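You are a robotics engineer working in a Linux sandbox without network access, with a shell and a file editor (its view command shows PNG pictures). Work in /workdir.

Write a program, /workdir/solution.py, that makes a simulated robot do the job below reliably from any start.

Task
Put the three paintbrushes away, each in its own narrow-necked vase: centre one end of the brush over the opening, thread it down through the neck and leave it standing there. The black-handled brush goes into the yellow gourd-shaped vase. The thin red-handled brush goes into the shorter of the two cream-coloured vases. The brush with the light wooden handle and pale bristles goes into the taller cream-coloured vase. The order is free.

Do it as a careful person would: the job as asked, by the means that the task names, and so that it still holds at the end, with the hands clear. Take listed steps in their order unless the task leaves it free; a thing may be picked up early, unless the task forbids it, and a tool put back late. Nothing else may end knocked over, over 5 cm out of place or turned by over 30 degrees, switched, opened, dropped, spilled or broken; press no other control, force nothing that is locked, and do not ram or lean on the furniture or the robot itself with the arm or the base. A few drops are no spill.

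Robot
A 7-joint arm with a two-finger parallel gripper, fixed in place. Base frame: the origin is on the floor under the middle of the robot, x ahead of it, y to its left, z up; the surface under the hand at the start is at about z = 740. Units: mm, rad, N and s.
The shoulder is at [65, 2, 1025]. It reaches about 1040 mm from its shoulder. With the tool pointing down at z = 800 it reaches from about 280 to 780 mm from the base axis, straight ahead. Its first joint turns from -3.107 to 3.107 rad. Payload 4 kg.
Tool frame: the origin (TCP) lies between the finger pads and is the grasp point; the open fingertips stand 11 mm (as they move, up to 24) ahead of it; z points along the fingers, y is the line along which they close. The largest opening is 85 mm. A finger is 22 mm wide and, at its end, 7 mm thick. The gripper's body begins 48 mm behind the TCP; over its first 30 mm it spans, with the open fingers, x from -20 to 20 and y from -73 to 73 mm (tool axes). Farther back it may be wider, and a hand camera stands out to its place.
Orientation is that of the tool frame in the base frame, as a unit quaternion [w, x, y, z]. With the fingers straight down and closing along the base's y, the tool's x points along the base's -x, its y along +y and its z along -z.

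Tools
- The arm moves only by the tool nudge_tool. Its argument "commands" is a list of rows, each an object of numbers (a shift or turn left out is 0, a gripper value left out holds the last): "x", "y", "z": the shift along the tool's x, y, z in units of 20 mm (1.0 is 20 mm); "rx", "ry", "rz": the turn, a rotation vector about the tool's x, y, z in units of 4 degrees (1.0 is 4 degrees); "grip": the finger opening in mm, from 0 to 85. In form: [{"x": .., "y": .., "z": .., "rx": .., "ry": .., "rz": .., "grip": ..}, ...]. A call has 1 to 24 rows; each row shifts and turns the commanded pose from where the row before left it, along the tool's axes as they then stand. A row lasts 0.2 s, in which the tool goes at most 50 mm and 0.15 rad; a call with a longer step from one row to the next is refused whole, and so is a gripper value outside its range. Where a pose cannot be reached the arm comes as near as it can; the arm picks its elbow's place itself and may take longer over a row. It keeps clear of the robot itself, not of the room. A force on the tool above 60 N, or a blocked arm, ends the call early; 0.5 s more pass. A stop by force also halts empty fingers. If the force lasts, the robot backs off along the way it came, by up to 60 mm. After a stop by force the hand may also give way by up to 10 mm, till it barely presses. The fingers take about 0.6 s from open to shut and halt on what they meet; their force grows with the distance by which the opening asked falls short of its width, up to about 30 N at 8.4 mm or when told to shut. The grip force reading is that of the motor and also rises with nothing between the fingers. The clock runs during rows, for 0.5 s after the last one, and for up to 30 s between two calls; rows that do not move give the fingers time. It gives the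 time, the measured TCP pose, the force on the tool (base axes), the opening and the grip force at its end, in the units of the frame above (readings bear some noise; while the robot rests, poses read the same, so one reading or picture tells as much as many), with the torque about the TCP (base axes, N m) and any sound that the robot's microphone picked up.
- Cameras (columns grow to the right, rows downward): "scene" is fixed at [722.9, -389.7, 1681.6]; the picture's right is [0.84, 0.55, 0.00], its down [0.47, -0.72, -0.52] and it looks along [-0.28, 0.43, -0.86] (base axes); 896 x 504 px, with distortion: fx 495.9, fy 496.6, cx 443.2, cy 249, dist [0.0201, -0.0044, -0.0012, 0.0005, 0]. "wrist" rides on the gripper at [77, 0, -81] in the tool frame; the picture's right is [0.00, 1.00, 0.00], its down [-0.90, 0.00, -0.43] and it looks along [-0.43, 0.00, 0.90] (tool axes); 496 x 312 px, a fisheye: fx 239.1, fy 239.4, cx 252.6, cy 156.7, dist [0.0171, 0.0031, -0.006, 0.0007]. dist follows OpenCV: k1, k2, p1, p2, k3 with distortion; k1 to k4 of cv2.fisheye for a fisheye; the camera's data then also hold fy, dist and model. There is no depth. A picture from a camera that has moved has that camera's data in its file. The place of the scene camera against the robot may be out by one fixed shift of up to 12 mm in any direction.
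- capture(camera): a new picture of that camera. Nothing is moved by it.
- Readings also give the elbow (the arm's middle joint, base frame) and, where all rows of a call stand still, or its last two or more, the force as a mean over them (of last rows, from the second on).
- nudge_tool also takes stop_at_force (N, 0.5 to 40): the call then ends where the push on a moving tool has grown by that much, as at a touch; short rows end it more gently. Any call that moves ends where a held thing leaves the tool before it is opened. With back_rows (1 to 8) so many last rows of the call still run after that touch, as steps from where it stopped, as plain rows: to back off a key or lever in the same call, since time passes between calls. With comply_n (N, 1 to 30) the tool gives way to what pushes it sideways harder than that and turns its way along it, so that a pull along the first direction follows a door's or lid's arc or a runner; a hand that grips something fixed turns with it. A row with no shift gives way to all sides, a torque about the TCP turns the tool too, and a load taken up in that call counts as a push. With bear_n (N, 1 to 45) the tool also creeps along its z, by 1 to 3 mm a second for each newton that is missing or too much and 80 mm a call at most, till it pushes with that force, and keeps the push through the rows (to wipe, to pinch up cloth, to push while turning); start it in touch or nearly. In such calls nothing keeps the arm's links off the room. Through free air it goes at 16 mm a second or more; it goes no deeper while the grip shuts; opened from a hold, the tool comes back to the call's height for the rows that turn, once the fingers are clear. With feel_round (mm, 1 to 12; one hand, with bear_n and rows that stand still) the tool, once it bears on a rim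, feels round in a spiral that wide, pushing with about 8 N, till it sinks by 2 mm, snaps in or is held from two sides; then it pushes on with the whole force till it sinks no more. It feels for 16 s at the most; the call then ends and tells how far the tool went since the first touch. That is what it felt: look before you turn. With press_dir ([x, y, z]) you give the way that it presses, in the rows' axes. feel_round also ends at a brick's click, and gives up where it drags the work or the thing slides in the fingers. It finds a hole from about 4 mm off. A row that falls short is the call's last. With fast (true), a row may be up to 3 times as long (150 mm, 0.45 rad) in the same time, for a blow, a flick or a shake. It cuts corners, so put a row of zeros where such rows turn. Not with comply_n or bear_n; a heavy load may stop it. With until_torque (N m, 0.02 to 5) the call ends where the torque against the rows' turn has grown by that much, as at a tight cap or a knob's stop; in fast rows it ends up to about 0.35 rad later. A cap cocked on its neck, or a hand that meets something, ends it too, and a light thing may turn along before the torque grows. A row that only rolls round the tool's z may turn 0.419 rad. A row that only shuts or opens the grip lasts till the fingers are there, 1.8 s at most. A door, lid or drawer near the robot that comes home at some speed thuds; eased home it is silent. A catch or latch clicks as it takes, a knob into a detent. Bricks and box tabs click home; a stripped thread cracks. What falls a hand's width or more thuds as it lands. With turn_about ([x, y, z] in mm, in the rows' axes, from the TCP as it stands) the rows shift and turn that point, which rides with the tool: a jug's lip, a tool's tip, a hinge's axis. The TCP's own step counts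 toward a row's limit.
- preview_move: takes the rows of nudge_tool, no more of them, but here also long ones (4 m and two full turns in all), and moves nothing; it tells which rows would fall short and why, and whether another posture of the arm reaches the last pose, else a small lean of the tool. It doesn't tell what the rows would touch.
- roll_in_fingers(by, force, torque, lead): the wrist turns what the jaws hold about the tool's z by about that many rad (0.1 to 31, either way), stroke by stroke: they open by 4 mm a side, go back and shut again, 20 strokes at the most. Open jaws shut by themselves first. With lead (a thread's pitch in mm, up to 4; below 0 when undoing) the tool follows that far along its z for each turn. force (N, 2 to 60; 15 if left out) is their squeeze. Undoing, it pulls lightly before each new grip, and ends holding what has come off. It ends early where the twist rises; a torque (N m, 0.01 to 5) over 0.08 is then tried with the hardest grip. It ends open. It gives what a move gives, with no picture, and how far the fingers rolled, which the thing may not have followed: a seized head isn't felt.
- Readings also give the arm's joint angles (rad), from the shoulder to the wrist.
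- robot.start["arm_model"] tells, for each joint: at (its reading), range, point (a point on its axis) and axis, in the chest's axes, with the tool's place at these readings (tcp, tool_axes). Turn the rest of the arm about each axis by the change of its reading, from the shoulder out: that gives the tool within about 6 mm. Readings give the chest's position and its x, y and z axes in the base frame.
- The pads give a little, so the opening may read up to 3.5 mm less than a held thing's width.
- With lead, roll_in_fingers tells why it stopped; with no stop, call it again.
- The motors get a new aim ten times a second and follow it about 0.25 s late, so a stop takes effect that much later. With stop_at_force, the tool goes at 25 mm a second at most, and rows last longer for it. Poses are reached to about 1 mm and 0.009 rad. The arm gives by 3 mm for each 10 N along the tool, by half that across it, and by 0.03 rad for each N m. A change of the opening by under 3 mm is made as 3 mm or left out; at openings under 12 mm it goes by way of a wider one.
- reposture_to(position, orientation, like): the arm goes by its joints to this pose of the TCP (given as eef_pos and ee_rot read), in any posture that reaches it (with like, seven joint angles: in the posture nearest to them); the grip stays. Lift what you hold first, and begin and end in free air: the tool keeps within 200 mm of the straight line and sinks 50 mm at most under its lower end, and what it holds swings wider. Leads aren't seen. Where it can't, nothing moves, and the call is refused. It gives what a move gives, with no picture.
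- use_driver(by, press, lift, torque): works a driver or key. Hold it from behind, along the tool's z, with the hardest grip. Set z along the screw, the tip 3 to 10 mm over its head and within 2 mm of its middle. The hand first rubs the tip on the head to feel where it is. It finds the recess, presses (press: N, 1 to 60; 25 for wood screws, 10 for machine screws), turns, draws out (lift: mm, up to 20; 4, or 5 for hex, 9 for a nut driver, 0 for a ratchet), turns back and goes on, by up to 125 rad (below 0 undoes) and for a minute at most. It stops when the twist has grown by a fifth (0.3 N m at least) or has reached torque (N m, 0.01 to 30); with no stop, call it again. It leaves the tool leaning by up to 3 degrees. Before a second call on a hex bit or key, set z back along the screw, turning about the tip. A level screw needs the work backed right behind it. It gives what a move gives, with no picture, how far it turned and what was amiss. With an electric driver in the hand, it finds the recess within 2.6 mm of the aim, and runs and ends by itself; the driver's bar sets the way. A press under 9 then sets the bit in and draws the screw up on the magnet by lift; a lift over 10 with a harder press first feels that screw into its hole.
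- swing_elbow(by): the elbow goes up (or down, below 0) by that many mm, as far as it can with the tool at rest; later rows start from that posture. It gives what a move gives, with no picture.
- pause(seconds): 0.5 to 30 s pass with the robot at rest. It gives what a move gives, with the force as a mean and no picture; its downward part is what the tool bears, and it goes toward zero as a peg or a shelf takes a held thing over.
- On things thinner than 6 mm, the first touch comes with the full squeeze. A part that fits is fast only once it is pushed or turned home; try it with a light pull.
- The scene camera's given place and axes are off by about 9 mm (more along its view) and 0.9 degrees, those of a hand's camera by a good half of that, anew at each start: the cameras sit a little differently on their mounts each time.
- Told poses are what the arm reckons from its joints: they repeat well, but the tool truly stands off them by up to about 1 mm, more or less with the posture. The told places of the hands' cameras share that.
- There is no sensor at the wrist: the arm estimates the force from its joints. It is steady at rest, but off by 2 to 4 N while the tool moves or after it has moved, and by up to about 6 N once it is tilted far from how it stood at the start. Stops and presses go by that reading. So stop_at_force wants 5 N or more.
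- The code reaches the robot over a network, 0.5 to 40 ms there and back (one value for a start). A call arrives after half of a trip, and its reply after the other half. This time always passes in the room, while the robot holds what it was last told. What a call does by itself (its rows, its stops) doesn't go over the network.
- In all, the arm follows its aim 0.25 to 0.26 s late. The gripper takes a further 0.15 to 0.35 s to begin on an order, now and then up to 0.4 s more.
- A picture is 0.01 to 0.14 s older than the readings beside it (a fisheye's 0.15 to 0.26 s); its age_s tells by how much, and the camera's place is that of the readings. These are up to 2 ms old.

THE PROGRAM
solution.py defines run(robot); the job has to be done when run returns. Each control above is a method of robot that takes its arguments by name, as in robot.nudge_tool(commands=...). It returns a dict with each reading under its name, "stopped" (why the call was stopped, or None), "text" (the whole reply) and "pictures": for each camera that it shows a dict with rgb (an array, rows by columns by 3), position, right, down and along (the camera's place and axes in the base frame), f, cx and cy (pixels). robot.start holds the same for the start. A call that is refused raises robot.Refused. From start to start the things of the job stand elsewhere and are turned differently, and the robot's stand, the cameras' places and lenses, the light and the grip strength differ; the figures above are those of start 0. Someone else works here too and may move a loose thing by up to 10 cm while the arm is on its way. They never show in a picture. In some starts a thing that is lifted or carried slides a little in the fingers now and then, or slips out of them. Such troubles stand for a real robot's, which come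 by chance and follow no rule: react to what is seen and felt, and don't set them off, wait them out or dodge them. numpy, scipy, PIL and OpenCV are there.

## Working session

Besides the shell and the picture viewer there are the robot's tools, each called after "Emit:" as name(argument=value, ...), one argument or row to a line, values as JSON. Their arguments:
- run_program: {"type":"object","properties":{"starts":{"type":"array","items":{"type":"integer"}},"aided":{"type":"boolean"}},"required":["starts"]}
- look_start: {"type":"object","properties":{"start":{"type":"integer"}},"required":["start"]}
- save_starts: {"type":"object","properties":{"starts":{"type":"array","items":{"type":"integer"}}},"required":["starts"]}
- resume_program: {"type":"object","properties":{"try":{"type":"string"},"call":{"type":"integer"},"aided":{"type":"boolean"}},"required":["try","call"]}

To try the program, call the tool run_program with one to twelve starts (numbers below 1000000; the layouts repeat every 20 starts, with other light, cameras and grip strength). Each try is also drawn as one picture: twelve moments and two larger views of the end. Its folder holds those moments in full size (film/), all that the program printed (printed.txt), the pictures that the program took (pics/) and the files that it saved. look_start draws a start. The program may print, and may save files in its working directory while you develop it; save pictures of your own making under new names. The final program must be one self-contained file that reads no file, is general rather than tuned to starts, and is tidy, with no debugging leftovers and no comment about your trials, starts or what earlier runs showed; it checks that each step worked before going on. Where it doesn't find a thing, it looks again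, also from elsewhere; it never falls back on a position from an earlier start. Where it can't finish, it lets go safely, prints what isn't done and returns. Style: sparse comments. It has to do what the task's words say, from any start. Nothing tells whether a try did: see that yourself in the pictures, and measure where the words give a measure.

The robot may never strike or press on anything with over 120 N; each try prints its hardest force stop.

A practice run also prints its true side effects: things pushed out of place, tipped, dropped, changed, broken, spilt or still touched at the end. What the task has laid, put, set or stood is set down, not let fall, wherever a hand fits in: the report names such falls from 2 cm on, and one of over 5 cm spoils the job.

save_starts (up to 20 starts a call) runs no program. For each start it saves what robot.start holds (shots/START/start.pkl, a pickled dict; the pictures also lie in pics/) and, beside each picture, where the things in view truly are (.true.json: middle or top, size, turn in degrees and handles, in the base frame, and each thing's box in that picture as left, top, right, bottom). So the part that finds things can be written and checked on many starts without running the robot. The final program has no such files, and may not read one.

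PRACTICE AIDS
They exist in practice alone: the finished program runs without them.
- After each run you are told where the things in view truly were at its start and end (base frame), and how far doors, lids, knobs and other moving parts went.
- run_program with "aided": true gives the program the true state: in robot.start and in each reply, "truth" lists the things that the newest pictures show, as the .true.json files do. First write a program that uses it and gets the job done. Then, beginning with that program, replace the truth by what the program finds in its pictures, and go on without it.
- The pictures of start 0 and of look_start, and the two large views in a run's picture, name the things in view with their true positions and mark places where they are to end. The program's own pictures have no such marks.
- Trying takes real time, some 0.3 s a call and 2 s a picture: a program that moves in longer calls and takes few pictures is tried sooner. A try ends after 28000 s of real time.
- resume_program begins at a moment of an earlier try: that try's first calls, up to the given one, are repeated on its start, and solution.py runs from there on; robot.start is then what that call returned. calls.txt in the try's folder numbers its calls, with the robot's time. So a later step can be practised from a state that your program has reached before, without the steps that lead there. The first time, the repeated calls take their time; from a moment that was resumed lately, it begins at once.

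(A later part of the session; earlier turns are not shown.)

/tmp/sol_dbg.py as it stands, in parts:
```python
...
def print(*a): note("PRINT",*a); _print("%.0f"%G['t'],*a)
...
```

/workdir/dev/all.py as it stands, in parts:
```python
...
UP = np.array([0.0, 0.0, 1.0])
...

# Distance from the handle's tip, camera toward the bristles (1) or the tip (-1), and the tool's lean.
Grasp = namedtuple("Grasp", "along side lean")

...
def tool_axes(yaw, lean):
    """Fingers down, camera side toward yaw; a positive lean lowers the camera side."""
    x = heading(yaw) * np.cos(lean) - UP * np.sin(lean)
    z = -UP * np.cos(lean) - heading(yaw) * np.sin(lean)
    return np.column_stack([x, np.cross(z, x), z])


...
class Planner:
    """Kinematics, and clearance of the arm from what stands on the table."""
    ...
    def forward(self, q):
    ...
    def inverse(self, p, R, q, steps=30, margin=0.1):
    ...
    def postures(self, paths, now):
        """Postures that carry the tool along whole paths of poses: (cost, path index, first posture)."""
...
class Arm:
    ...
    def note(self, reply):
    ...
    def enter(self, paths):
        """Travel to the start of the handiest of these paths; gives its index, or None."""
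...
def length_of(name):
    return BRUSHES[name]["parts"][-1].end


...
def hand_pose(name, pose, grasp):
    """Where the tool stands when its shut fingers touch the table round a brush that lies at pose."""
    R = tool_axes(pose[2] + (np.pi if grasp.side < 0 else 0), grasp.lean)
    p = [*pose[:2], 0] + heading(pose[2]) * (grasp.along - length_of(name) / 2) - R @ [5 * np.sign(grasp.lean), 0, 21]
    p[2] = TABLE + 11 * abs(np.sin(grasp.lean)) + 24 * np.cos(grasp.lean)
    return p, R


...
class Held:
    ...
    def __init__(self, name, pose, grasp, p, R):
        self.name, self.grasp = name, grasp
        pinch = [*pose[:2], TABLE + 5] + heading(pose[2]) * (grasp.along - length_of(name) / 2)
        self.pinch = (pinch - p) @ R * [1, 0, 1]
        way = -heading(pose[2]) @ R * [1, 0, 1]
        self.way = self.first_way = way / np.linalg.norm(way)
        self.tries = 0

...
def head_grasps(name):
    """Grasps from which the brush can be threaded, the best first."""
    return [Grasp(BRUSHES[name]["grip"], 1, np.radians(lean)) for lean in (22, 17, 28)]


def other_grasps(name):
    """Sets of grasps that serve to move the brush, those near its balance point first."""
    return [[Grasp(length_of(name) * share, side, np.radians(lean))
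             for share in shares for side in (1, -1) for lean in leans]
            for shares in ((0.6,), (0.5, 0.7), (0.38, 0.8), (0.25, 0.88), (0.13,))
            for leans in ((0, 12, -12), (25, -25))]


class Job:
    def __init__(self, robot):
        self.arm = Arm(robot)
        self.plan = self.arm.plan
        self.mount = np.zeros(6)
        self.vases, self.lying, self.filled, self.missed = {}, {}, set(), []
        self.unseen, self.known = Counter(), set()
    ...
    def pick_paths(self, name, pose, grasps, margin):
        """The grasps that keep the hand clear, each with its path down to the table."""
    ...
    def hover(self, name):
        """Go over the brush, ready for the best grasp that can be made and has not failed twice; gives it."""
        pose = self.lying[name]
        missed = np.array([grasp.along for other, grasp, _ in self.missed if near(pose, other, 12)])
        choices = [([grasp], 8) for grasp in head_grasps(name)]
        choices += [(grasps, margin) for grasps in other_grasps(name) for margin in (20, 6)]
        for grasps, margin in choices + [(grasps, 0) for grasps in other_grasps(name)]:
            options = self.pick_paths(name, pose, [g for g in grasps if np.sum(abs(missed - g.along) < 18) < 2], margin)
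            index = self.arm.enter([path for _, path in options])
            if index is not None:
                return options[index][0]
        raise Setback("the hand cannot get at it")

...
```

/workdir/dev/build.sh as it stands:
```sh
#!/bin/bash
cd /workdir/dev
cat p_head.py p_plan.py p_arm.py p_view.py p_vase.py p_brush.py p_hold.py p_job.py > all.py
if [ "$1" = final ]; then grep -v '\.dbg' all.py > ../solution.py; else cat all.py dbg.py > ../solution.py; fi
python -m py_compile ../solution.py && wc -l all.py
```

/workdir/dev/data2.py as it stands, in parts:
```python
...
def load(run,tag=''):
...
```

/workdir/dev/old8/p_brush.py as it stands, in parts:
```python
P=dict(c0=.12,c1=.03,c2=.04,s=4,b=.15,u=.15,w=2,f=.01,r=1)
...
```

Emit:
run_program(
  starts=[123,124,125,126,127,128,129,130,131,132,133,138],
)

```text
start 123: the program ran to its end; ended at 377 s after 240 calls; force stops 0; side effects: none; picture: runs/020_start123/film.png
truly, at the start (base frame, mm): black engobe brush middle [424.0, 97.0, 746.0], turned 166.0 degrees; gourd vase middle [633.0, 26.0, 815.0], turned 32.0 degrees; slatted pine stand middle [1977.0, -815.0, 617.0], turned -90.0 degrees; art brush middle [428.0, -67.0, 744.0], turned -70.0 degrees; bone-dry bud vase middle [613.0, -174.0, 797.0], turned 134.0 degrees; slip brush middle [453.0, 272.0, 746.0], turned 124.0 degrees; oatmeal glazed vase middle [590.0, 195.0, 815.0], turned 152.0 degrees
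truly, at the end (base frame, mm): black engobe brush middle [636.0, 22.0, 840.0], turned -58.0 degrees; gourd vase middle [633.0, 26.0, 815.0], turned 32.0 degrees; slatted pine stand middle [1977.0, -815.0, 617.0], turned -90.0 degrees; art brush middle [614.0, -163.0, 855.0], turned 84.0 degrees; bone-dry bud vase middle [613.0, -174.0, 797.0], turned 134.0 degrees; slip brush middle [584.0, 198.0, 846.0], turned 167.0 degrees; oatmeal glazed vase middle [590.0, 195.0, 815.0], turned 152.0 degrees; slip jar middle [829.0, 33.0, 806.0], turned -92.0 degrees
wooden brush: it slipped out of the fingers
wooden brush: the fingers did not shut on it

start 124: the program ran to its end; ended at 253 s after 167 calls; force stops 0; side effects: none; picture: runs/020_start124/film.png
truly, at the start (base frame, mm): black engobe brush middle [467.0, 80.0, 746.0], turned -90.0 degrees; gourd vase middle [562.0, 54.0, 815.0], turned 19.0 degrees; slatted pine stand middle [2027.0, -815.0, 617.0], turned -90.0 degrees; art brush middle [509.0, -72.0, 744.0], turned -12.0 degrees; bone-dry bud vase middle [691.0, -124.0, 798.0], turned -156.0 degrees; slip brush middle [461.0, 355.0, 746.0], turned -29.0 degrees; oatmeal glazed vase middle [692.0, 193.0, 815.0], turned -55.0 degrees
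truly, at the end (base frame, mm): black engobe brush middle [558.0, 52.0, 840.0], turned -165.0 degrees; gourd vase middle [562.0, 54.0, 815.0], turned 19.0 degrees; slatted pine stand middle [2027.0, -815.0, 617.0], turned -90.0 degrees; art brush middle [683.0, -133.0, 858.0], turned -132.0 degrees; bone-dry bud vase middle [691.0, -124.0, 798.0], turned -156.0 degrees; slip brush middle [685.0, 200.0, 846.0], turned 131.0 degrees; oatmeal glazed vase middle [692.0, 193.0, 815.0], turned -55.0 degrees; wire scoring tool middle [623.0, 409.0, 746.0], turned -86.0 degrees; large clay slab middle [778.0, 455.0, 756.0], turned -85.0 degrees; wooden spoon middle [662.0, 550.0, 747.0], turned -89.0 degrees; small clay block middle [861.0, 462.0, 761.0], turned -98.0 degrees; plywood work board middle [812.0, 535.0, 744.0], turned -88.0 degrees

start 125: the program ran to its end; ended at 488 s after 378 calls; force stops 0; side effects: none; picture: runs/020_start125/film.png
truly, at the start (base frame, mm): black engobe brush middle [497.0, 166.0, 746.0], turned -124.0 degrees; gourd vase middle [657.0, 80.0, 815.0], turned 144.0 degrees; slatted pine stand middle [2027.0, -765.0, 617.0], turned -90.0 degrees; art brush middle [514.0, -28.0, 744.0], turned 57.0 degrees; bone-dry bud vase middle [700.0, -134.0, 798.0], turned -171.0 degrees; slip brush middle [483.0, 554.0, 746.0], turned 163.0 degrees; oatmeal glazed vase middle [598.0, 323.0, 815.0], turned -99.0 degrees
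truly, at the end (base frame, mm): black engobe brush middle [657.0, 75.0, 840.0], turned -99.0 degrees; gourd vase middle [657.0, 80.0, 815.0], turned 144.0 degrees; art brush middle [687.0, -137.0, 858.0], turned -177.0 degrees; bone-dry bud vase middle [700.0, -134.0, 798.0], turned -171.0 degrees; slip brush middle [503.0, 569.0, 746.0], turned 146.0 degrees; oatmeal glazed vase middle [598.0, 323.0, 815.0], turned -99.0 degrees; wire scoring tool middle [623.0, 459.0, 746.0], turned -86.0 degrees; wooden spoon middle [662.0, 600.0, 747.0], turned -89.0 degrees; large clay slab middle [778.0, 505.0, 756.0], turned -85.0 degrees; clay lid middle [782.0, 655.0, 756.0], turned -90.0 degrees; plywood work board middle [812.0, 585.0, 744.0], turned -88.0 degrees; small clay block middle [861.0, 512.0, 761.0], turned -98.0 degrees; clay knob middle [858.0, 600.0, 762.0], turned -90.0 degrees
red brush: it slid in the fingers
wooden brush: the fingers did not shut on it
wooden brush: it slipped out of the fingers
wooden brush: it does not show in the tall cream vase
wooden brush: the hand cannot get at it
wooden brush: the hand cannot get at it
wooden brush: the hand cannot get at it
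wooden brush: the hand cannot get at it
wooden brush: the hand cannot get at it
wooden brush: the hand cannot get at it
wooden brush: the hand cannot get at it
wooden brush: the hand cannot get at it
wooden brush: the hand cannot get at it
wooden brush: the hand cannot get at it
wooden brush: the hand cannot get at it
wooden brush: the hand cannot get at it
wooden brush: the hand cannot get at it
wooden brush: the hand cannot get at it
wooden brush: the hand cannot get at it
wooden brush: the hand cannot get at it
wooden brush: the hand cannot get at it
wooden brush: the hand cannot get at it
wooden brush: the hand cannot get at it
wooden brush: the hand cannot get at it
wooden brush: the hand cannot get at it
wooden brush: the hand cannot get at it
wooden brush: the hand cannot get at it
wooden brush: the hand cannot get at it
wooden brush: the hand cannot get at it
wooden brush: the hand cannot get at it
Not done: the wooden brush is not in the tall cream vase.

start 126: the program ran to its end; ended at 304 s after 204 calls; force stops 0; side effects: none; picture: runs/020_start126/film.png
truly, at the start (base frame, mm): black engobe brush middle [612.0, 45.0, 746.0], turned 171.0 degrees; gourd vase middle [613.0, 163.0, 815.0], turned 13.0 degrees; slatted pine stand middle [2027.0, -815.0, 617.0], turned -90.0 degrees; art brush middle [644.0, -63.0, 744.0], turned 10.0 degrees; bone-dry bud vase middle [474.0, -178.0, 797.0], turned -160.0 degrees; slip brush middle [537.0, 581.0, 746.0], turned -70.0 degrees; oatmeal glazed vase middle [650.0, 270.0, 815.0], turned -90.0 degrees
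truly, at the end (base frame, mm): black engobe brush middle [612.0, 167.0, 840.0], turned 107.0 degrees; gourd vase middle [613.0, 163.0, 815.0], turned 13.0 degrees; slatted pine stand middle [2027.0, -815.0, 617.0], turned -90.0 degrees; art brush middle [466.0, -187.0, 857.0], turned -132.0 degrees; bone-dry bud vase middle [474.0, -178.0, 797.0], turned -160.0 degrees; slip brush middle [646.0, 277.0, 846.0], turned 116.0 degrees; oatmeal glazed vase middle [650.0, 270.0, 815.0], turned -90.0 degrees; wire scoring tool middle [623.0, 409.0, 746.0], turned -86.0 degrees; wooden spoon middle [662.0, 550.0, 747.0], turned -89.0 degrees; large clay slab middle [778.0, 455.0, 756.0], turned -85.0 degrees; small clay block middle [861.0, 462.0, 761.0], turned -98.0 degrees; plywood work board middle [812.0, 535.0, 744.0], turned -88.0 degrees; clay lid middle [782.0, 605.0, 756.0], turned -90.0 degrees; clay knob middle [858.0, 550.0, 762.0], turned -90.0 degrees

start 127: the program ran to its end; ended at 345 s after 224 calls; force stops 0; side effects: none; picture: runs/020_start127/film.png
truly, at the start (base frame, mm): black engobe brush middle [450.0, 271.0, 746.0], turned 85.0 degrees; gourd vase middle [533.0, 235.0, 815.0], turned -133.0 degrees; slatted pine stand middle [2027.0, -765.0, 617.0], turned -90.0 degrees; art brush middle [483.0, 47.0, 744.0], turned 12.0 degrees; bone-dry bud vase middle [459.0, -93.0, 797.0], turned 158.0 degrees; slip brush middle [416.0, 543.0, 746.0], turned 82.0 degrees; oatmeal glazed vase middle [663.0, 152.0, 815.0], turned 16.0 degrees
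truly, at the end (base frame, mm): black engobe brush middle [535.0, 239.0, 840.0], turned 66.0 degrees; gourd vase middle [533.0, 235.0, 815.0], turned -133.0 degrees; slatted pine stand middle [2027.0, -765.0, 617.0], turned -90.0 degrees; art brush middle [460.0, -82.0, 855.0], turned 79.0 degrees; bone-dry bud vase middle [459.0, -93.0, 797.0], turned 158.0 degrees; slip brush middle [671.0, 152.0, 846.0], turned -10.0 degrees; oatmeal glazed vase middle [663.0, 152.0, 815.0], turned 16.0 degrees
red brush: the fingers did not shut on it
black brush: it slipped out of the fingers

start 128: the program ran to its end; ended at 417 s after 271 calls; force stops 0; side effects: none; picture: runs/020_start128/film.png
truly, at the start (base frame, mm): black engobe brush middle [433.0, 39.0, 746.0], turned -138.0 degrees; gourd vase middle [590.0, -31.0, 815.0], turned 61.0 degrees; slatted pine stand middle [2027.0, -865.0, 617.0], turned -90.0 degrees; art brush middle [677.0, -194.0, 744.0], turned 122.0 degrees; bone-dry bud vase middle [549.0, -224.0, 797.0], turned 65.0 degrees; slip brush middle [550.0, 184.0, 746.0], turned -82.0 degrees; oatmeal glazed vase middle [442.0, 199.0, 815.0], turned -171.0 degrees
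truly, at the end (base frame, mm): black engobe brush middle [586.0, -32.0, 840.0], turned 175.0 degrees; gourd vase middle [590.0, -31.0, 815.0], turned 61.0 degrees; art brush middle [556.0, -231.0, 855.0], turned -40.0 degrees; bone-dry bud vase middle [549.0, -224.0, 797.0], turned 65.0 degrees; slip brush middle [435.0, 205.0, 846.0], turned 144.0 degrees; oatmeal glazed vase middle [442.0, 199.0, 815.0], turned -171.0 degrees; slip jar middle [879.0, -17.0, 806.0], turned -92.0 degrees
wooden brush: it slipped out of the fingers

start 129: the program ran to its end; ended at 294 s after 181 calls; force stops 0; side effects: none; picture: runs/020_start129/film.png
truly, at the start (base frame, mm): black engobe brush middle [354.0, 1.0, 746.0], turned -78.0 degrees; gourd vase middle [656.0, 90.0, 815.0], turned 105.0 degrees; slatted pine stand middle [2027.0, -865.0, 617.0], turned -90.0 degrees; art brush middle [421.0, -217.0, 744.0], turned 33.0 degrees; bone-dry bud vase middle [589.0, -138.0, 797.0], turned 89.0 degrees; slip brush middle [487.0, 265.0, 746.0], turned 109.0 degrees; oatmeal glazed vase middle [538.0, 49.0, 815.0], turned -91.0 degrees
truly, at the end (base frame, mm): black engobe brush middle [652.0, 91.0, 840.0], turned 156.0 degrees; gourd vase middle [656.0, 90.0, 815.0], turned 105.0 degrees; slatted pine stand middle [2027.0, -865.0, 617.0], turned -90.0 degrees; art brush middle [593.0, -129.0, 855.0], turned 62.0 degrees; bone-dry bud vase middle [589.0, -138.0, 797.0], turned 89.0 degrees; slip brush middle [542.0, 43.0, 846.0], turned -52.0 degrees; oatmeal glazed vase middle [538.0, 49.0, 815.0], turned -91.0 degrees; wire scoring tool middle [623.0, 359.0, 746.0], turned -86.0 degrees
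black brush: the fingers did not shut on it

start 130: the program ran to its end; ended at 322 s after 207 calls; force stops 0; side effects: none; picture: runs/020_start130/film.png
truly, at the start (base frame, mm): black engobe brush middle [343.0, 200.0, 746.0], turned 61.0 degrees; gourd vase middle [545.0, 87.0, 815.0], turned 148.0 degrees; slatted pine stand middle [1977.0, -815.0, 617.0], turned -90.0 degrees; art brush middle [390.0, -124.0, 744.0], turned 41.0 degrees; bone-dry bud vase middle [645.0, -168.0, 798.0], turned -77.0 degrees; slip brush middle [326.0, 548.0, 746.0], turned -77.0 degrees; oatmeal glazed vase middle [459.0, 235.0, 815.0], turned -102.0 degrees
truly, at the end (base frame, mm): black engobe brush middle [548.0, 89.0, 840.0], turned 42.0 degrees; gourd vase middle [545.0, 87.0, 815.0], turned 148.0 degrees; art brush middle [637.0, -177.0, 859.0], turned -136.0 degrees; bone-dry bud vase middle [645.0, -168.0, 798.0], turned -77.0 degrees; slip brush middle [454.0, 229.0, 846.0], turned -142.0 degrees; oatmeal glazed vase middle [459.0, 235.0, 815.0], turned -102.0 degrees; wire scoring tool middle [573.0, 409.0, 746.0], turned -86.0 degrees
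black brush: the fingers met something above the table

start 131: the program ran to its end; ended at 269 s after 162 calls; force stops 0; side effects: none; picture: runs/020_start131/film.png
truly, at the start (base frame, mm): black engobe brush middle [529.0, 67.0, 746.0], turned 170.0 degrees; gourd vase middle [688.0, 5.0, 815.0], turned 155.0 degrees; slatted pine stand middle [2027.0, -815.0, 617.0], turned -90.0 degrees; art brush middle [350.0, -92.0, 744.0], turned 81.0 degrees; bone-dry bud vase middle [522.0, -70.0, 797.0], turned -153.0 degrees; slip brush middle [520.0, 296.0, 746.0], turned -177.0 degrees; oatmeal glazed vase middle [547.0, 219.0, 815.0], turned 91.0 degrees
truly, at the end (base frame, mm): black engobe brush middle [691.0, 3.0, 841.0], turned -12.0 degrees; gourd vase middle [688.0, 5.0, 815.0], turned 155.0 degrees; art brush middle [523.0, -82.0, 858.0], turned -83.0 degrees; bone-dry bud vase middle [522.0, -70.0, 797.0], turned -153.0 degrees; slip brush middle [547.0, 209.0, 846.0], turned -86.0 degrees; oatmeal glazed vase middle [547.0, 219.0, 815.0], turned 91.0 degrees

start 132: the program ran to its end; ended at 285 s after 173 calls; force stops 0; side effects: none; picture: runs/020_start132/film.png
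truly, at the start (base frame, mm): black engobe brush middle [423.0, 270.0, 746.0], turned 105.0 degrees; gourd vase middle [534.0, 42.0, 815.0], turned 49.0 degrees; slatted pine stand middle [2027.0, -815.0, 617.0], turned -90.0 degrees; art brush middle [411.0, -167.0, 744.0], turned 158.0 degrees; bone-dry bud vase middle [618.0, -131.0, 797.0], turned 38.0 degrees; slip brush middle [353.0, 231.0, 746.0], turned 81.0 degrees; oatmeal glazed vase middle [604.0, 233.0, 815.0], turned 26.0 degrees
truly, at the end (base frame, mm): black engobe brush middle [532.0, 37.0, 840.0], turned -93.0 degrees; gourd vase middle [534.0, 42.0, 815.0], turned 49.0 degrees; art brush middle [611.0, -140.0, 857.0], turned -128.0 degrees; bone-dry bud vase middle [618.0, -131.0, 797.0], turned 38.0 degrees; slip brush middle [606.0, 224.0, 846.0], turned -78.0 degrees; oatmeal glazed vase middle [604.0, 233.0, 815.0], turned 26.0 degrees; slip jar middle [879.0, 33.0, 806.0], turned -92.0 degrees

start 133: the program ran to its end; ended at 351 s after 205 calls; force stops 0; side effects: none; picture: runs/020_start133/film.png
truly, at the start (base frame, mm): black engobe brush middle [402.0, 75.0, 746.0], turned 40.0 degrees; gourd vase middle [619.0, 101.0, 815.0], turned -67.0 degrees; slatted pine stand middle [2027.0, -815.0, 617.0], turned -90.0 degrees; art brush middle [487.0, -182.0, 744.0], turned -178.0 degrees; bone-dry bud vase middle [699.0, -54.0, 798.0], turned -123.0 degrees; slip brush middle [404.0, 276.0, 746.0], turned -21.0 degrees; oatmeal glazed vase middle [582.0, 231.0, 815.0], turned -148.0 degrees
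truly, at the end (base frame, mm): black engobe brush middle [619.0, 96.0, 840.0], turned -83.0 degrees; gourd vase middle [619.0, 101.0, 815.0], turned -67.0 degrees; slatted pine stand middle [2027.0, -815.0, 617.0], turned -90.0 degrees; art brush middle [688.0, -61.0, 858.0], turned -145.0 degrees; bone-dry bud vase middle [699.0, -54.0, 798.0], turned -123.0 degrees; slip brush middle [581.0, 239.0, 846.0], turned 105.0 degrees; oatmeal glazed vase middle [582.0, 231.0, 815.0], turned -148.0 degrees; slip jar middle [879.0, 33.0, 806.0], turned -92.0 degrees
wooden brush: the fingers did not shut on it

start 138: the program ran to its end; ended at 354 s after 228 calls; force stops 0; side effects: none; picture: runs/020_start138/film.png
truly, at the start (base frame, mm): black engobe brush middle [344.0, 112.0, 746.0], turned 137.0 degrees; gourd vase middle [619.0, 3.0, 815.0], turned 132.0 degrees; slatted pine stand middle [1977.0, -865.0, 617.0], turned -90.0 degrees; art brush middle [444.0, -74.0, 744.0], turned -17.0 degrees; bone-dry bud vase middle [406.0, -218.0, 797.0], turned -78.0 degrees; slip brush middle [359.0, 463.0, 746.0], turned -122.0 degrees; oatmeal glazed vase middle [523.0, 141.0, 815.0], turned 115.0 degrees
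truly, at the end (base frame, mm): black engobe brush middle [624.0, 3.0, 840.0], turned -30.0 degrees; gourd vase middle [619.0, 3.0, 815.0], turned 132.0 degrees; art brush middle [401.0, -228.0, 858.0], turned -112.0 degrees; bone-dry bud vase middle [406.0, -218.0, 797.0], turned -78.0 degrees; slip brush middle [523.0, 131.0, 846.0], turned -90.0 degrees; oatmeal glazed vase middle [523.0, 141.0, 815.0], turned 115.0 degrees; wire scoring tool middle [573.0, 359.0, 746.0], turned -86.0 degrees
red brush: the fingers did not shut on it
black brush: it slipped out of the fingers
```

```bash
cd /workdir/runs/020_start125; cat > /workdir/dev/caps.py <<'E'
import glob,json,sys,os
os.chdir('/workdir/runs/'+sys.argv[1]); t0=float(sys.argv[2]); t1=float(sys.argv[3])
calls=[l.split() for l in open('calls.txt')]
pics=iter(sorted(glob.glob('pics/*_wrist.png'))[1:])
for c in calls:
    p=next(pics) if c[3]=='capture' else None
    if t0<=float(c[1])<=t1:
        if p: print('[%s t%s pic%s %s]'%(c[0],c[1],p[5:8],[int(v) for v in json.load(open(p[:-3]+'json'))['position']]))
        elif c[3]!='pause': print(c[3][:3]+':'+c[1],end=' ')
E
python /workdir/dev/caps.py 020_start125 215 400 | cut -c1-330
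```

```text
rep:219.5 nud:220.8 nud:222.2 nud:226.3 nud:227.8 nud:230.6 nud:231.3 nud:232.9 nud:234.0 nud:236.3 nud:237.6 rep:240.2 [173 t241.2 pic202 [464, 322, 1189]]
rep:243.2 [176 t244.2 pic205 [481, 551, 1069]]
rep:247.8 nud:249.1 nud:250.4 nud:254.5 nud:256.0 nud:259.1 nud:259.8 nud:260.9 nud:262.1 nud:262.8 nud:263.9 nud:265.6 rep:267.1 nud:269.4 nud:270.7 nud:272.6 nud:273.6 rep:277.7 [196 t278.7 pic228 [464, 323, 1189]]
nud:279.9 rep:280.6 [200 t281.7 pic232 [463, 322, 1189]]
rep:283.7 [203 t284.8 pic235 [449, 601, 1069]]
nud:286.7 rep:289.5 [207 t290.5 pic239 [503, 418, 1189]]
rep:292.2 [210 t293.3 pic243 [503, 566, 1069]]
nud:295.2 rep:296.9 [214 t298.0 pic247 [503, 418, 1189]]
rep:299.7 [217 t300.8 pic250 [502, 567, 1069]]
nud:302.7 rep:304.4 [221 t305.4 pic254 [503, 418, 1189]]
rep:307.2 [224 t308.2 pic257 [502, 567, 1069]]
nud:310.1 rep:311.7 [228 t312.7 pic262 [503, 418, 1189]]
rep:314.5 [231 t315.5 pic265 [502, 567, 1069]]
nud:317.4 rep:319.0 [235 t320.0 pic269 [504, 417, 1189]]
rep:321.6 [238 t322.7 pic272 [502, 566, 1069]]
nud:324.6 rep:326.4 [242 t327.4 pic277 [503, 418, 1189]]
rep:329.1 [245 t330.2 pic280 [502, 566, 1069]]
nud:332.1 rep:333.9 [249 t334.9 pic284 [503, 418, 1189]]
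rep:336.6 [252 t337.7 pic287 [502, 566, 1069]]
nud:339.6 rep:341.4 [256 t342.4 pic291 [503, 418, 1189]]
rep:344.1 [259 t345.2 pic295 [503, 566, 1069]]
nud:347.1 rep:349.5 [263 t350.5 pic299 [503, 418, 1189]]
rep:352.9 [266 t353.9 pic302 [503, 566, 1069]]
nud:355.9 rep:358.2 [270 t359.3 pic306 [503, 418, 1189]]
rep:361.6 [273 t362.7 pic309 [502, 566, 1069]]
nud:364.6 rep:367.0 [277 t368.0 pic314 [503, 418, 1189]]
rep:369.6 [280 t370.6 pic317 [502, 567, 1069]]
nud:372.6 rep:374.2 [284 t375.2 pic321 [503, 418, 1189]]
rep:377.6 [287 t378.6 pic324 [503, 565, 1069]]
nud:380.6 rep:383.0 [291 t384.0 pic329 [503, 418, 1189]]
rep:386.4 [294 t387.4 pic332 [502, 566, 1069]]
nud:389.5 rep:391.8 [298 t392.8 pic336 [503, 418, 1188]]
rep:394.6 [301 t395.6 pic339 [502, 567, 1069]]
nud:397.7 rep:399.3 
```

View /workdir/runs/020_start125/film.png

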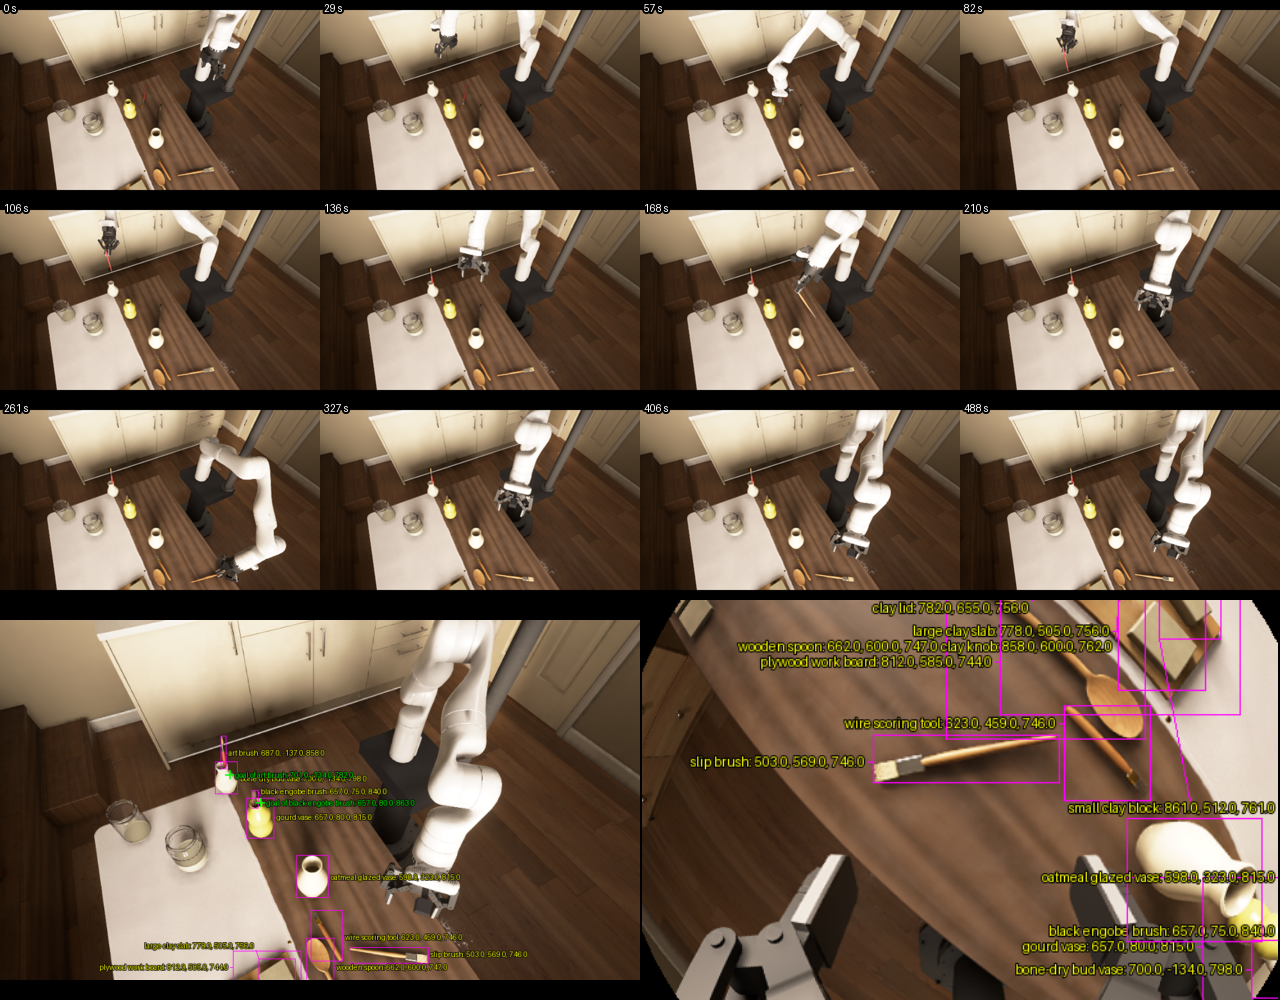

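```bash
cd /workdir/dev; ls ../shots | head -3; cat > r1.py <<'E'
exec(open('all.py').read()); import pickle,time
np.set_printoptions(precision=2,suppress=True,linewidth=200)
st=pickle.load(open('../shots/5/start.pkl','rb')); P=Planner(st); now=np.array([0.9,0.7,0,1.0,0,1.4,0])
print(P.limits.T, P.forward(np.zeros(7))[2][0], P.forward(np.zeros(7))[0])
n='wooden brush'; pose=np.array([503,569,np.radians(146)])
for g in head_grasps(n)+sum(other_grasps(n),[])[:22:2]:
    p,R=hand_pose(n,pose,g); out=[]
    for h in (190,130,60,0):
        q,ok=P.inverse(p+UP*h,R,[[0.9,1.0,0,1.0,0,1.2,a] for a in (-2,0,2)],60,0.0); out.append('%.2f'%q[ok][0,3] if ok.any() else '-')
    print(g.along,g.side,round(np.degrees(g.lean)),out)
def ok(n,pose):
    for gs in [head_grasps(n)]+other_grasps(n):
        paths=[[(p+UP*h,R) for h in (190,130,90,60,30,0)] for p,R in (hand_pose(n,pose,g) for g in gs)]
        if P.postures(paths,now): return True
    return False
t=time.time()
for x in (350,450,550,650):
    print(x,[sum(ok(n,np.array([x,y,a])) for a in np.radians([0,45,90,135])) for y in (450,500,550,600,650,700)],round(time.time()-t))
E
OMP_NUM_THREADS=1 python r1.py; grep -h "moved" ../runs/0*/notes.txt | python -c "
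import sys,re,numpy as np
R=[]
for l in sys.stdin:
    v=[float(x) for x in re.findall(r'-?\d+\.?\d*',l)]
    a,b=np.array(v[1:4]),np.array(v[4:7])
    if 'brush' in l and 735<b[2]<760 and np.linalg.norm(a-b)>30: R.append((round(np.hypot(b[0]-65,b[1])),b[0],b[1],v[7],round(a[2])))
print(len(R),sorted(R)[-10:])"
```

```text
0
1
10
[[-3.05 -2.2  -3.05  0.03 -3.05 -2.04 -3.05]
 [ 3.05  2.2   3.05  2.53  3.05  2.04  3.05]] [[  59.9     0.09  896.4 ]
 [  59.94   -5.28 1024.8 ]
 [  59.89  -11.69 1235.21]
 [  59.89   -5.32 1445.57]
 [  59.88    1.11 1653.98]
 [  59.85    1.24 1759.91]
 [  59.76    1.45 1927.41]] [[  59.74    1.53 2069.41]]
158 1 22 ['-', '-', '-', '0.21']
158 1 17 ['-', '-', '0.16', '0.29']
158 1 28 ['-', '-', '-', '-']
120.0 1 0 ['-', '-', '0.27', '0.38']
120.0 1 -12 ['-', '-', '0.16', '0.30']
120.0 -1 12 ['-', '-', '0.17', '0.31']
120.0 1 25 ['-', '-', '0.19', '0.29']
120.0 -1 25 ['-', '-', '-', '-']
100.0 1 0 ['-', '-', '0.25', '0.36']
100.0 1 -12 ['-', '-', '-', '0.24']
100.0 -1 12 ['-', '-', '-', '0.25']
140.0 1 0 ['-', '-', '0.28', '0.39']
140.0 1 -12 ['-', '-', '0.22', '0.33']
140.0 -1 12 ['-', '-', '0.23', '0.34']
350 [4, 4, 4, 4, 4, 2] 1
450 [4, 4, 4, 3, 3, 2] 3
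550 [4, 3, 3, 3, 2, 2] 6
650 [3, 3, 3, 1, 1, 0] 10Traceback (most recent call last):
  File "<string>", line 7, in <module>
    if 'brush' in l and 735<b[2]<760 and np.linalg.norm(a-b)>30: R.append((round(np.hypot(b[0]-65,b[1])),b[0],b[1],v[7],round(a[2])))
                            ~^^^
IndexError: index 2 is out of bounds for axis 0 with size 0
```

```bash
cd /workdir/dev; mkdir -p old11; cp p_*.py all.py old11/; python - <<'E'
def rep(f,a,b):
    s=open(f).read(); assert s.count(a)==1,(f,a,s.count(a)); open(f,'w').write(s.replace(a,b))
rep('p_head.py','''# Distance from the handle's tip, camera toward the bristles (1) or the tip (-1), and the tool's lean.
Grasp = namedtuple("Grasp", "along side lean")''','''# Distance from the handle's tip, camera toward the bristles (1) or the tip (-1), the tool's lean, and its yaw
# against the brush.
Grasp = namedtuple("Grasp", "along side lean twist", defaults=[0.0])''')
rep('p_hold.py','''tool_axes(pose[2] + (np.pi if grasp.side < 0 else 0), grasp.lean)''','''tool_axes(pose[2] + grasp.twist + (np.pi if grasp.side < 0 else 0), grasp.lean)''')
rep('p_hold.py','''self.name, self.grasp = name, grasp
''','''self.name, self.grasp = name, grasp._replace(twist=0.0)
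''')
rep('p_job.py','''            for leans in ((0, 12, -12), (25, -25))]
''','''            for leans in ((0, 12, -12), (25, -25))]


def askew_grasps(name):
    """Sets of grasps that turn the brush as the fingers shut; they reach one that lies far out and crosswise."""
    return [[Grasp(length_of(name) * share, side, np.radians(lean), np.radians(twist))
             for share in (0.6, 0.45) for side in (1, -1) for lean in (28, -28) for twist in (by, -by)]
            for by in (20, 35, 50)]
''')
rep('p_job.py','''        for grasps, margin in choices + [(grasps, 0) for grasps in other_grasps(name)]:
''','''        choices += [(grasps, 0) for grasps in other_grasps(name) + askew_grasps(name)]
        for grasps, margin in choices:
''')
E
./build.sh; cat > r2.py <<'E'
exec(open('all.py').read()); import pickle,time
st=pickle.load(open('../shots/5/start.pkl','rb')); P=Planner(st); now=np.array([0.9,0.7,0,1.0,0,1.4,0])
n='wooden brush'
def ok(n,pose):
    for k,gs in enumerate([head_grasps(n)]+other_grasps(n)+askew_grasps(n)):
        paths=[[(p+UP*h,R) for h in (190,130,90,60,30,0)] for p,R in (hand_pose(n,pose,g) for g in gs)]
        if P.postures(paths,now): return 'H' if k==0 else 'o' if k<=10 else 'abc'[k-11]
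    return '-'
print(ok(n,np.array([503,569,np.radians(146)])))
for x in (350,450,550,650):
    print(x,[''.join(ok(n,np.array([x,y,a])) for a in np.radians(np.arange(0,360,30))) for y in (500,550,600,650,700)])
E
OMP_NUM_THREADS=1 python r2.py; grep -h "moved.*brush" ../runs/0*/notes.txt | python -c "
import sys,re,numpy as np
R=[]
for l in sys.stdin:
    v=[float(x) for x in re.findall(r'-?\d+\.?\d*',l)]
    if len(v)<9: continue
    a,b=np.array(v[1:4]),np.array(v[4:7])
    if 735<b[2]<760 and np.linalg.norm(a-b)>30: R.append((round(np.hypot(b[0]-65,b[1])),int(b[0]),int(b[1]),int(v[7]),round(a[2])))
print(len(R),sorted(R)[-8:])"
```

```text
1185 all.py
a
350 ['HoooHHHHHHHH', 'oooooHHHHHHH', 'ooooooHHHHHH', 'oooooaHHHHHa', 'aoooobaHHHHb']
450 ['oooooHHHHHHH', 'oooooHHHHHHo', 'oooooaHHHHHa', 'ooooobHHHHHb', 'aoooacaHHHac']
550 ['oooooHHHHHHo', 'ooooaaHHHHaa', 'ooooabHHHHab', 'aooobcaHHHbc', 'cooo--cHHH--']
650 ['oooobaHHHHba', 'oooocbHHHHcb', 'boob--aHHa--', '-oo----HH---', '------------']
55 [(582, 528, 352, 92, 798), (585, 601, 235, 123, 744), (600, 493, 420, -95, 746), (658, 718, -80, 9, 744), (668, 723, -116, 3, 744), (677, 550, 473, -120, 746), (691, 753, -64, 41, 744), (696, 388, 617, 77, 746)]
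```

```bash
cd /workdir/dev; cat > askew_test.py <<'E'


_hover=Job.hover; _count=Counter()
def _h(j,n):
    k=_count[n]; _count[n]+=1
    if k<3:
        gs=askew_grasps(n)[k]; gs=[gs[i] for i in np.random.default_rng().permutation(len(gs))[:5]]
        options=j.pick_paths(n,j.lying[n],gs,25); i=j.arm.enter([p for _,p in options])
        if i is not None:
            g=options[i][0]; note('ASKEW',n,g.along,g.side,round(np.degrees(g.lean)),round(np.degrees(g.twist))); return g
    return _hover(j,n)
Job.hover=_h
E
cat all.py dbg.py askew_test.py > ../solution.py; python -m py_compile ../solution.py
```

```text
(no output)
```

Emit:
run_program(
  starts=[125,103,114],
  aided=true,
)

```text
start 125: the program ran to its end; ended at 851 s after 523 calls; force stops 0; side effects: none; picture: runs/021_start125/film.png
truly, at the start (base frame, mm): black engobe brush middle [497.0, 166.0, 746.0], turned -124.0 degrees; gourd vase middle [657.0, 80.0, 815.0], turned 144.0 degrees; slatted pine stand middle [2027.0, -765.0, 617.0], turned -90.0 degrees; art brush middle [514.0, -28.0, 744.0], turned 57.0 degrees; bone-dry bud vase middle [700.0, -134.0, 798.0], turned -171.0 degrees; slip brush middle [483.0, 554.0, 746.0], turned 163.0 degrees; oatmeal glazed vase middle [598.0, 323.0, 815.0], turned -99.0 degrees
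truly, at the end (base frame, mm): black engobe brush middle [656.0, 84.0, 840.0], turned 124.0 degrees; gourd vase middle [657.0, 80.0, 815.0], turned 144.0 degrees; art brush middle [709.0, -128.0, 858.0], turned 20.0 degrees; bone-dry bud vase middle [700.0, -134.0, 798.0], turned -171.0 degrees; slip brush middle [601.0, 314.0, 846.0], turned -82.0 degrees; oatmeal glazed vase middle [598.0, 323.0, 815.0], turned -99.0 degrees; wire scoring tool middle [623.0, 459.0, 746.0], turned -86.0 degrees; wooden spoon middle [662.0, 600.0, 747.0], turned -89.0 degrees
115 red brush: the fingers did not shut on it
147 red brush: the fingers did not shut on it
302 black brush: the fingers did not shut on it
330 black brush: the fingers did not shut on it
377 black brush: it slipped out of the fingers
452 black brush: the fingers did not shut on it
564 wooden brush: it slipped out of the fingers
686 wooden brush: it slipped out of the fingers
716 wooden brush: it slipped out of the fingers
747 wooden brush: it slipped out of the fingers
779 wooden brush: it slipped out of the fingers

start 103: the program ran to its end; ended at 652 s after 390 calls; force stops 0; side effects: none; picture: runs/021_start103/film.png
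truly, at the start (base frame, mm): black engobe brush middle [424.0, 97.0, 746.0], turned 166.0 degrees; gourd vase middle [633.0, 26.0, 815.0], turned 32.0 degrees; slatted pine stand middle [1977.0, -815.0, 617.0], turned -90.0 degrees; art brush middle [428.0, -67.0, 744.0], turned -70.0 degrees; bone-dry bud vase middle [613.0, -174.0, 797.0], turned 134.0 degrees; slip brush middle [453.0, 272.0, 746.0], turned 124.0 degrees; oatmeal glazed vase middle [590.0, 195.0, 815.0], turned 152.0 degrees
truly, at the end (base frame, mm): black engobe brush middle [636.0, 23.0, 840.0], turned -58.0 degrees; gourd vase middle [633.0, 26.0, 815.0], turned 32.0 degrees; slatted pine stand middle [1977.0, -815.0, 617.0], turned -90.0 degrees; art brush middle [614.0, -162.0, 858.0], turned 91.0 degrees; bone-dry bud vase middle [613.0, -174.0, 797.0], turned 134.0 degrees; slip brush middle [597.0, 193.0, 846.0], turned -30.0 degrees; oatmeal glazed vase middle [590.0, 195.0, 815.0], turned 152.0 degrees; slip jar middle [829.0, 33.0, 806.0], turned -92.0 degrees; wire scoring tool middle [573.0, 409.0, 746.0], turned -86.0 degrees
64 red brush: the fingers did not shut on it

start 114: the program ran to its end; ended at 634 s after 377 calls; force stops 0; side effects: none; picture: runs/021_start114/film.png
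truly, at the start (base frame, mm): black engobe brush middle [557.0, 281.0, 746.0], turned 90.0 degrees; gourd vase middle [664.0, 100.0, 815.0], turned 139.0 degrees; slatted pine stand middle [2027.0, -765.0, 617.0], turned -90.0 degrees; art brush middle [417.0, 6.0, 744.0], turned -154.0 degrees; bone-dry bud vase middle [451.0, -121.0, 797.0], turned 156.0 degrees; slip brush middle [482.0, 509.0, 746.0], turned -160.0 degrees; oatmeal glazed vase middle [638.0, 228.0, 815.0], turned -78.0 degrees
truly, at the end (base frame, mm): black engobe brush middle [663.0, 96.0, 840.0], turned -121.0 degrees; gourd vase middle [664.0, 100.0, 815.0], turned 139.0 degrees; slatted pine stand middle [2027.0, -765.0, 617.0], turned -90.0 degrees; art brush middle [450.0, -141.0, 858.0], turned -82.0 degrees; bone-dry bud vase middle [446.0, -131.0, 797.0], turned 156.0 degrees; slip brush middle [633.0, 222.0, 846.0], turned -146.0 degrees; oatmeal glazed vase middle [638.0, 227.0, 815.0], turned -77.0 degrees; wire scoring tool middle [623.0, 459.0, 746.0], turned -86.0 degrees
70 red brush: the fingers did not shut on it
329 black brush: the fingers did not shut on it
358 black brush: the fingers did not shut on it
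556 wooden brush: it slipped out of the fingers
```

```bash
cd /workdir/runs; for d in 021_*; do echo $d; awk '$2=="ASKEW"{printf "\n%s %s %s %s %s:", $3,$5,$6,$7,$8; on=1} $2=="hover"{on=0} on&&$2=="shut"{printf " shut %s",$3} on&&$2=="picked"{printf " picked"} on&&$2=="laid"{printf " laid"} on&&$2=="PRINT"{printf " [%s]", substr($0,22)} on&&$2=="find"{printf " f%s", substr($0,index($0,")")+1,24)}' $d/notes.txt; echo; done
```

```text
021_start103

red 101.25 1 28 -20: shut 8.0 [h: the fingers did not shut on it] f 0.78 [3.3 1.3 0. ] next
red 135.0 -1 -28 -35: shut 9.1 picked laid f 0.74 [ 1.1  0.9 -0.3] n
red 135.0 -1 28 50: shut 9.1 picked laid f 0.76 [ 1.   0.2 -0.1] n
wooden 90.0 1 28 20: shut 10.4 picked laid f 0.84 [ 0.4 -3.3  0.6] n
wooden 90.0 1 28 -35: shut 10.8 picked laid f 0.83 [ 1.1 -1.8  1.1] n
wooden 120.0 1 -28 -50: shut 11.2 picked laid f 0.84 [ 0.4 -3.3  0.7] n
black 114.0 1 -28 -20: shut 11.2 picked laid f 0.54 [-1.  -0.1 -1. ] n
black 85.5 1 28 35: shut 10.8 picked laid f 0.60 [-0.7  1.  -1.7] n
black 114.0 -1 28 50: shut 11.2 picked laid f 0.61 [-1.3 -0.8  0.4] n
021_start114

red 101.25 -1 28 20: shut 0.0 [h: the fingers did not shut on it] f 0.75 [ 2.3 -0.2  0.6] n
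red 135.0 1 -28 35: shut 9.2 picked laid f 0.76 [ 5.  -1.5 -0.9] n
red 135.0 -1 28 -50: shut 9.2 picked laid f 0.78 [ 3.  -1.8 -0.4] n
black 114.0 1 28 35: shut 10.8 [ush: the fingers did not shut on it] f 0.64 [0.9 0.  1.7] next
black 114.0 1 28 -50: shut 10.8 [ush: the fingers did not shut on it] f 0.59 [2.  1.7 0.1] next
wooden 120.0 1 28 -20: shut 11.1 picked laid f 0.79 [-0.5 -2.4  0.3] n
wooden 120.0 1 28 35: shut 11.1 picked laid f 0.81 [ 0.5 -3.1  0.1] n
wooden 90.0 1 28 50: shut 10.8 [rush: it slipped out of the fingers] f 0.85 [-0.9 -1.6  0.9] n
021_start125

red 135.0 -1 28 20: shut 9.2 picked laid f 0.83 [2.  1.4 0. ] next
red 101.25 -1 28 35: shut 7.2 [h: the fingers did not shut on it] f 0.74 [ 1.4 -1.4 -0.6] n
red 101.25 1 28 -50: shut 0.0 [h: the fingers did not shut on it] f 0.81 [ 2.5  0.7 -1.7] n
black 114.0 1 28 20: shut 11.2 picked laid f 0.51 [-0.5 -1.5  1.1] n
black 114.0 -1 28 35: shut 0.0 [ush: the fingers did not shut on it] f 0.45 [ 0.2 -3.3  2.4] n
black 85.5 -1 28 50: shut 0.0 [ush: the fingers did not shut on it] f 0.40 [-14.2  -3.4 174.6 f 0.40 [ 0.1 -4.   4.4] n f 0.40 [ 0.1 -4.3  4.7] n
wooden 120.0 1 28 20: shut 11.2 picked [rush: it slipped out of the fingers] f 0.75 [0.7 0.7 0.1] next
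wooden 120.0 1 28 -35: shut 11.2 picked laid f 0.76 [1.4 0.3 0.4] next
wooden 120.0 -1 28 50: shut 11.6 picked laid f 0.74 [1.1 0.1 0.3] next
```

```bash
cd /workdir/runs; awk '$1>655 && $1<800' 021_start125/notes.txt | grep -v " lower \| vase \(gourd\|short\|tall\)" | cut -c1-200 | sed 's/the commanded pose.*[er] \[/[/' | cut -c1-150; echo; grep -B7 -A3 "moved \(short\|tall\)" 021_start114/notes.txt | sed 's/the commanded pose.*[er] \[/[/' | cut -c1-150
```

```text
 665.1 find wooden brush (461, 461) 0.74 [1.1 0.1 0.3] next 0.23
 668.8 hover wooden brush (158, 1, 22) [ 0.2  0.6 -0.1  1.4  0.3  1.4  0.6]
 680.3 stop stopped in row 12: the force on the tool changed by as much as was asked; [501.5, 46.1, 765.2] [-1.1, 1.4, 4.7]
 682.3 shut 18.0
 686.2 stop stopped in row 5: the held thing left the tool; [511.2, 44.7, 897.3] [-0.1, 2.3, 0.6]
 686.2 PRINT wooden brush: it slipped out of the fingers
 695.8 find wooden brush (461, 461) 0.75 [-0.3 -0.1 -0.9] next 0.22
 699.5 hover wooden brush (158, 1, 22) [ 0.3  0.5 -0.2  1.6  0.3  1.4  0.6]
 711.1 stop stopped in row 13: the force on the tool changed by as much as was asked; [451.2, 80.4, 764.9] [0.7, -0.3, 2.3]
 713.1 shut 18.0
 715.5 stop stopped in row 1: the held thing left the tool; [459.0, 79.9, 804.4] [-1.2, 1.6, 2.2]
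 715.5 PRINT wooden brush: it slipped out of the fingers
 728.2 find wooden brush (461, 461) 0.74 [0.7 0.1 0.4] next 0.22
 731.3 hover wooden brush (158, 1, 22) [ 0.4  0.5 -0.1  1.6  0.3  1.3  0.7]
 742.8 stop stopped in row 12: the force on the tool changed by as much as was asked; [450.6, 83.1, 765.0] [0.4, 1.5, 1.9]
 744.6 shut 18.0
 747.0 stop stopped in row 1: the held thing left the tool; [459.2, 82.7, 805.9] [-0.9, 1.5, 2.4]
 747.0 PRINT wooden brush: it slipped out of the fingers
 759.7 find wooden brush (461, 461) 0.76 [ 0.7 -0.8  0.3] next 0.19
 762.9 hover wooden brush (158, 1, 22) [ 0.4  0.5 -0.1  1.6  0.3  1.4  0.7]
 773.9 stop stopped in row 11: the force on the tool changed by as much as was asked; [453.4, 87.8, 765.0] [0.7, 2.1, 3.0]
 775.7 shut 18.0
 778.6 stop stopped in row 2: the held thing left the tool; [499.9, 87.4, 805.0] [-1.3, 0.6, 0.1]
 778.6 PRINT wooden brush: it slipped out of the fingers
 791.1 find wooden brush (461, 461) 0.75 [ 0.3 -0.8 -0.3] next 0.21
 795.6 hover wooden brush (158, 1, 22) [ 0.3  0.6 -0.   1.3  0.3  1.5  0.7]

  77.5 vase short cream vase [ 451.6 -121.8] [ 0.6 -0.8]
  83.1 find red brush (461, 461) 0.75 [ 2.3 -0.2  0.6] next 0.37
  86.8 ASKEW red brush 135.0 1 -28 35
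  93.3 lower True [-0.2 -0.7  0. ]
  98.0 stop stopped in row 12: the force on the tool changed by as much as was asked; [496.5, -11.5, 765.2] [0.3, 0.2, 1.2]
  99.8 moved red brush [515.0, -4.0, 744.0] [503.0, 8.0, 746.0] -110.0 6
  99.8 shut 9.2
 100.9 moved short cream vase [451.0, -121.0, 797.0] [449.0, -127.0, 797.0] 156.0 0
 102.8 moved short cream vase [449.0, -127.0, 797.0] [446.0, -131.0, 797.0] 156.0 0
 102.8 picked red brush 9.2
 102.8 route 20 1 from [502.    1.4 932.7] to [ 405.6  309.4 1070. ] min [405.6   1.4] max [ 504.9  309.4 1070. ] len 360
 106.7 route 20 1 from [ 405.2  309.1 1069.3] to [470.  259.3 933.1] min [405.2 259.3] max [ 470.   309.1 1069.3] len 160
```

```bash
cd /workdir/runs; for d in 021_start125 021_start114; do grep -B6 -A2 "shut 0.0\|shut 7.2" $d/notes.txt | grep "ASKEW\|moved\|shut [0-9]\|stop \|find" | sed 's/stopped in.*[er] \[/[/' | cut -c1-130; done
```

```text
  95.0 find red brush (461, 461) 0.83 [2.  1.4 0. ] next 0.43
  99.8 ASKEW red brush 101.25 -1 28 35
 111.1 stop [444.1, 245.2, 765.7] [0.6, -0.5, 2.0]
 112.9 moved black brush [497.0, 166.0, 746.0] [502.0, 163.0, 745.0] -124.0 27
 112.9 moved red brush [442.0, 259.0, 744.0] [439.0, 258.0, 744.0] 113.0 23
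 112.9 shut 7.2
 114.6 moved red brush [439.0, 258.0, 744.0] [448.0, 262.0, 743.0] 114.0 108
 126.6 find red brush (461, 461) 0.74 [ 1.4 -1.4 -0.6] next 0.42
 130.7 ASKEW red brush 101.25 1 28 -50
 142.1 stop [455.1, 258.4, 765.8] [1.0, 1.5, 2.3]
 145.3 moved red brush [450.0, 263.0, 743.0] [458.0, 265.0, 743.0] 81.0 131
 145.3 shut 0.0
 282.4 find black brush (461, 461) 0.51 [-0.5 -1.5  1.1] next 0.20
 287.0 ASKEW black brush 114.0 -1 28 35
 293.5 moved black brush [440.0, 384.0, 745.0] [507.0, 359.0, 746.0] -87.0 3
 298.4 stop [436.4, 369.7, 765.7] [-0.3, 0.8, 3.2]
 300.2 shut 0.0
 312.2 find black brush (461, 461) 0.45 [ 0.2 -3.3  2.4] next 0.23
 315.9 ASKEW black brush 85.5 -1 28 50
 326.1 moved black brush [508.0, 360.0, 745.0] [504.0, 359.0, 745.0] -78.0 9
 326.1 stop stopped in row 7: the force on the tool changed by as much as was asked; the commanded pose now lies on the ro [497.7,
 328.9 moved black brush [504.0, 359.0, 745.0] [510.0, 361.0, 745.0] -49.0 54
 328.9 shut 0.0
 330.5 moved black brush [510.0, 361.0, 745.0] [507.0, 358.0, 746.0] -50.0 11
  47.3 find red brush (461, 461) 0.75 [ 3.3  1.9 -1.4] next 0.37
  55.6 ASKEW red brush 101.25 -1 28 20
  62.2 moved red brush [417.0, 6.0, 744.0] [515.0, -4.0, 744.0] -147.0 0
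  66.8 stop [429.1, 11.9, 765.2] [0.6, 0.8, 0.2]
  68.8 shut 0.0
```

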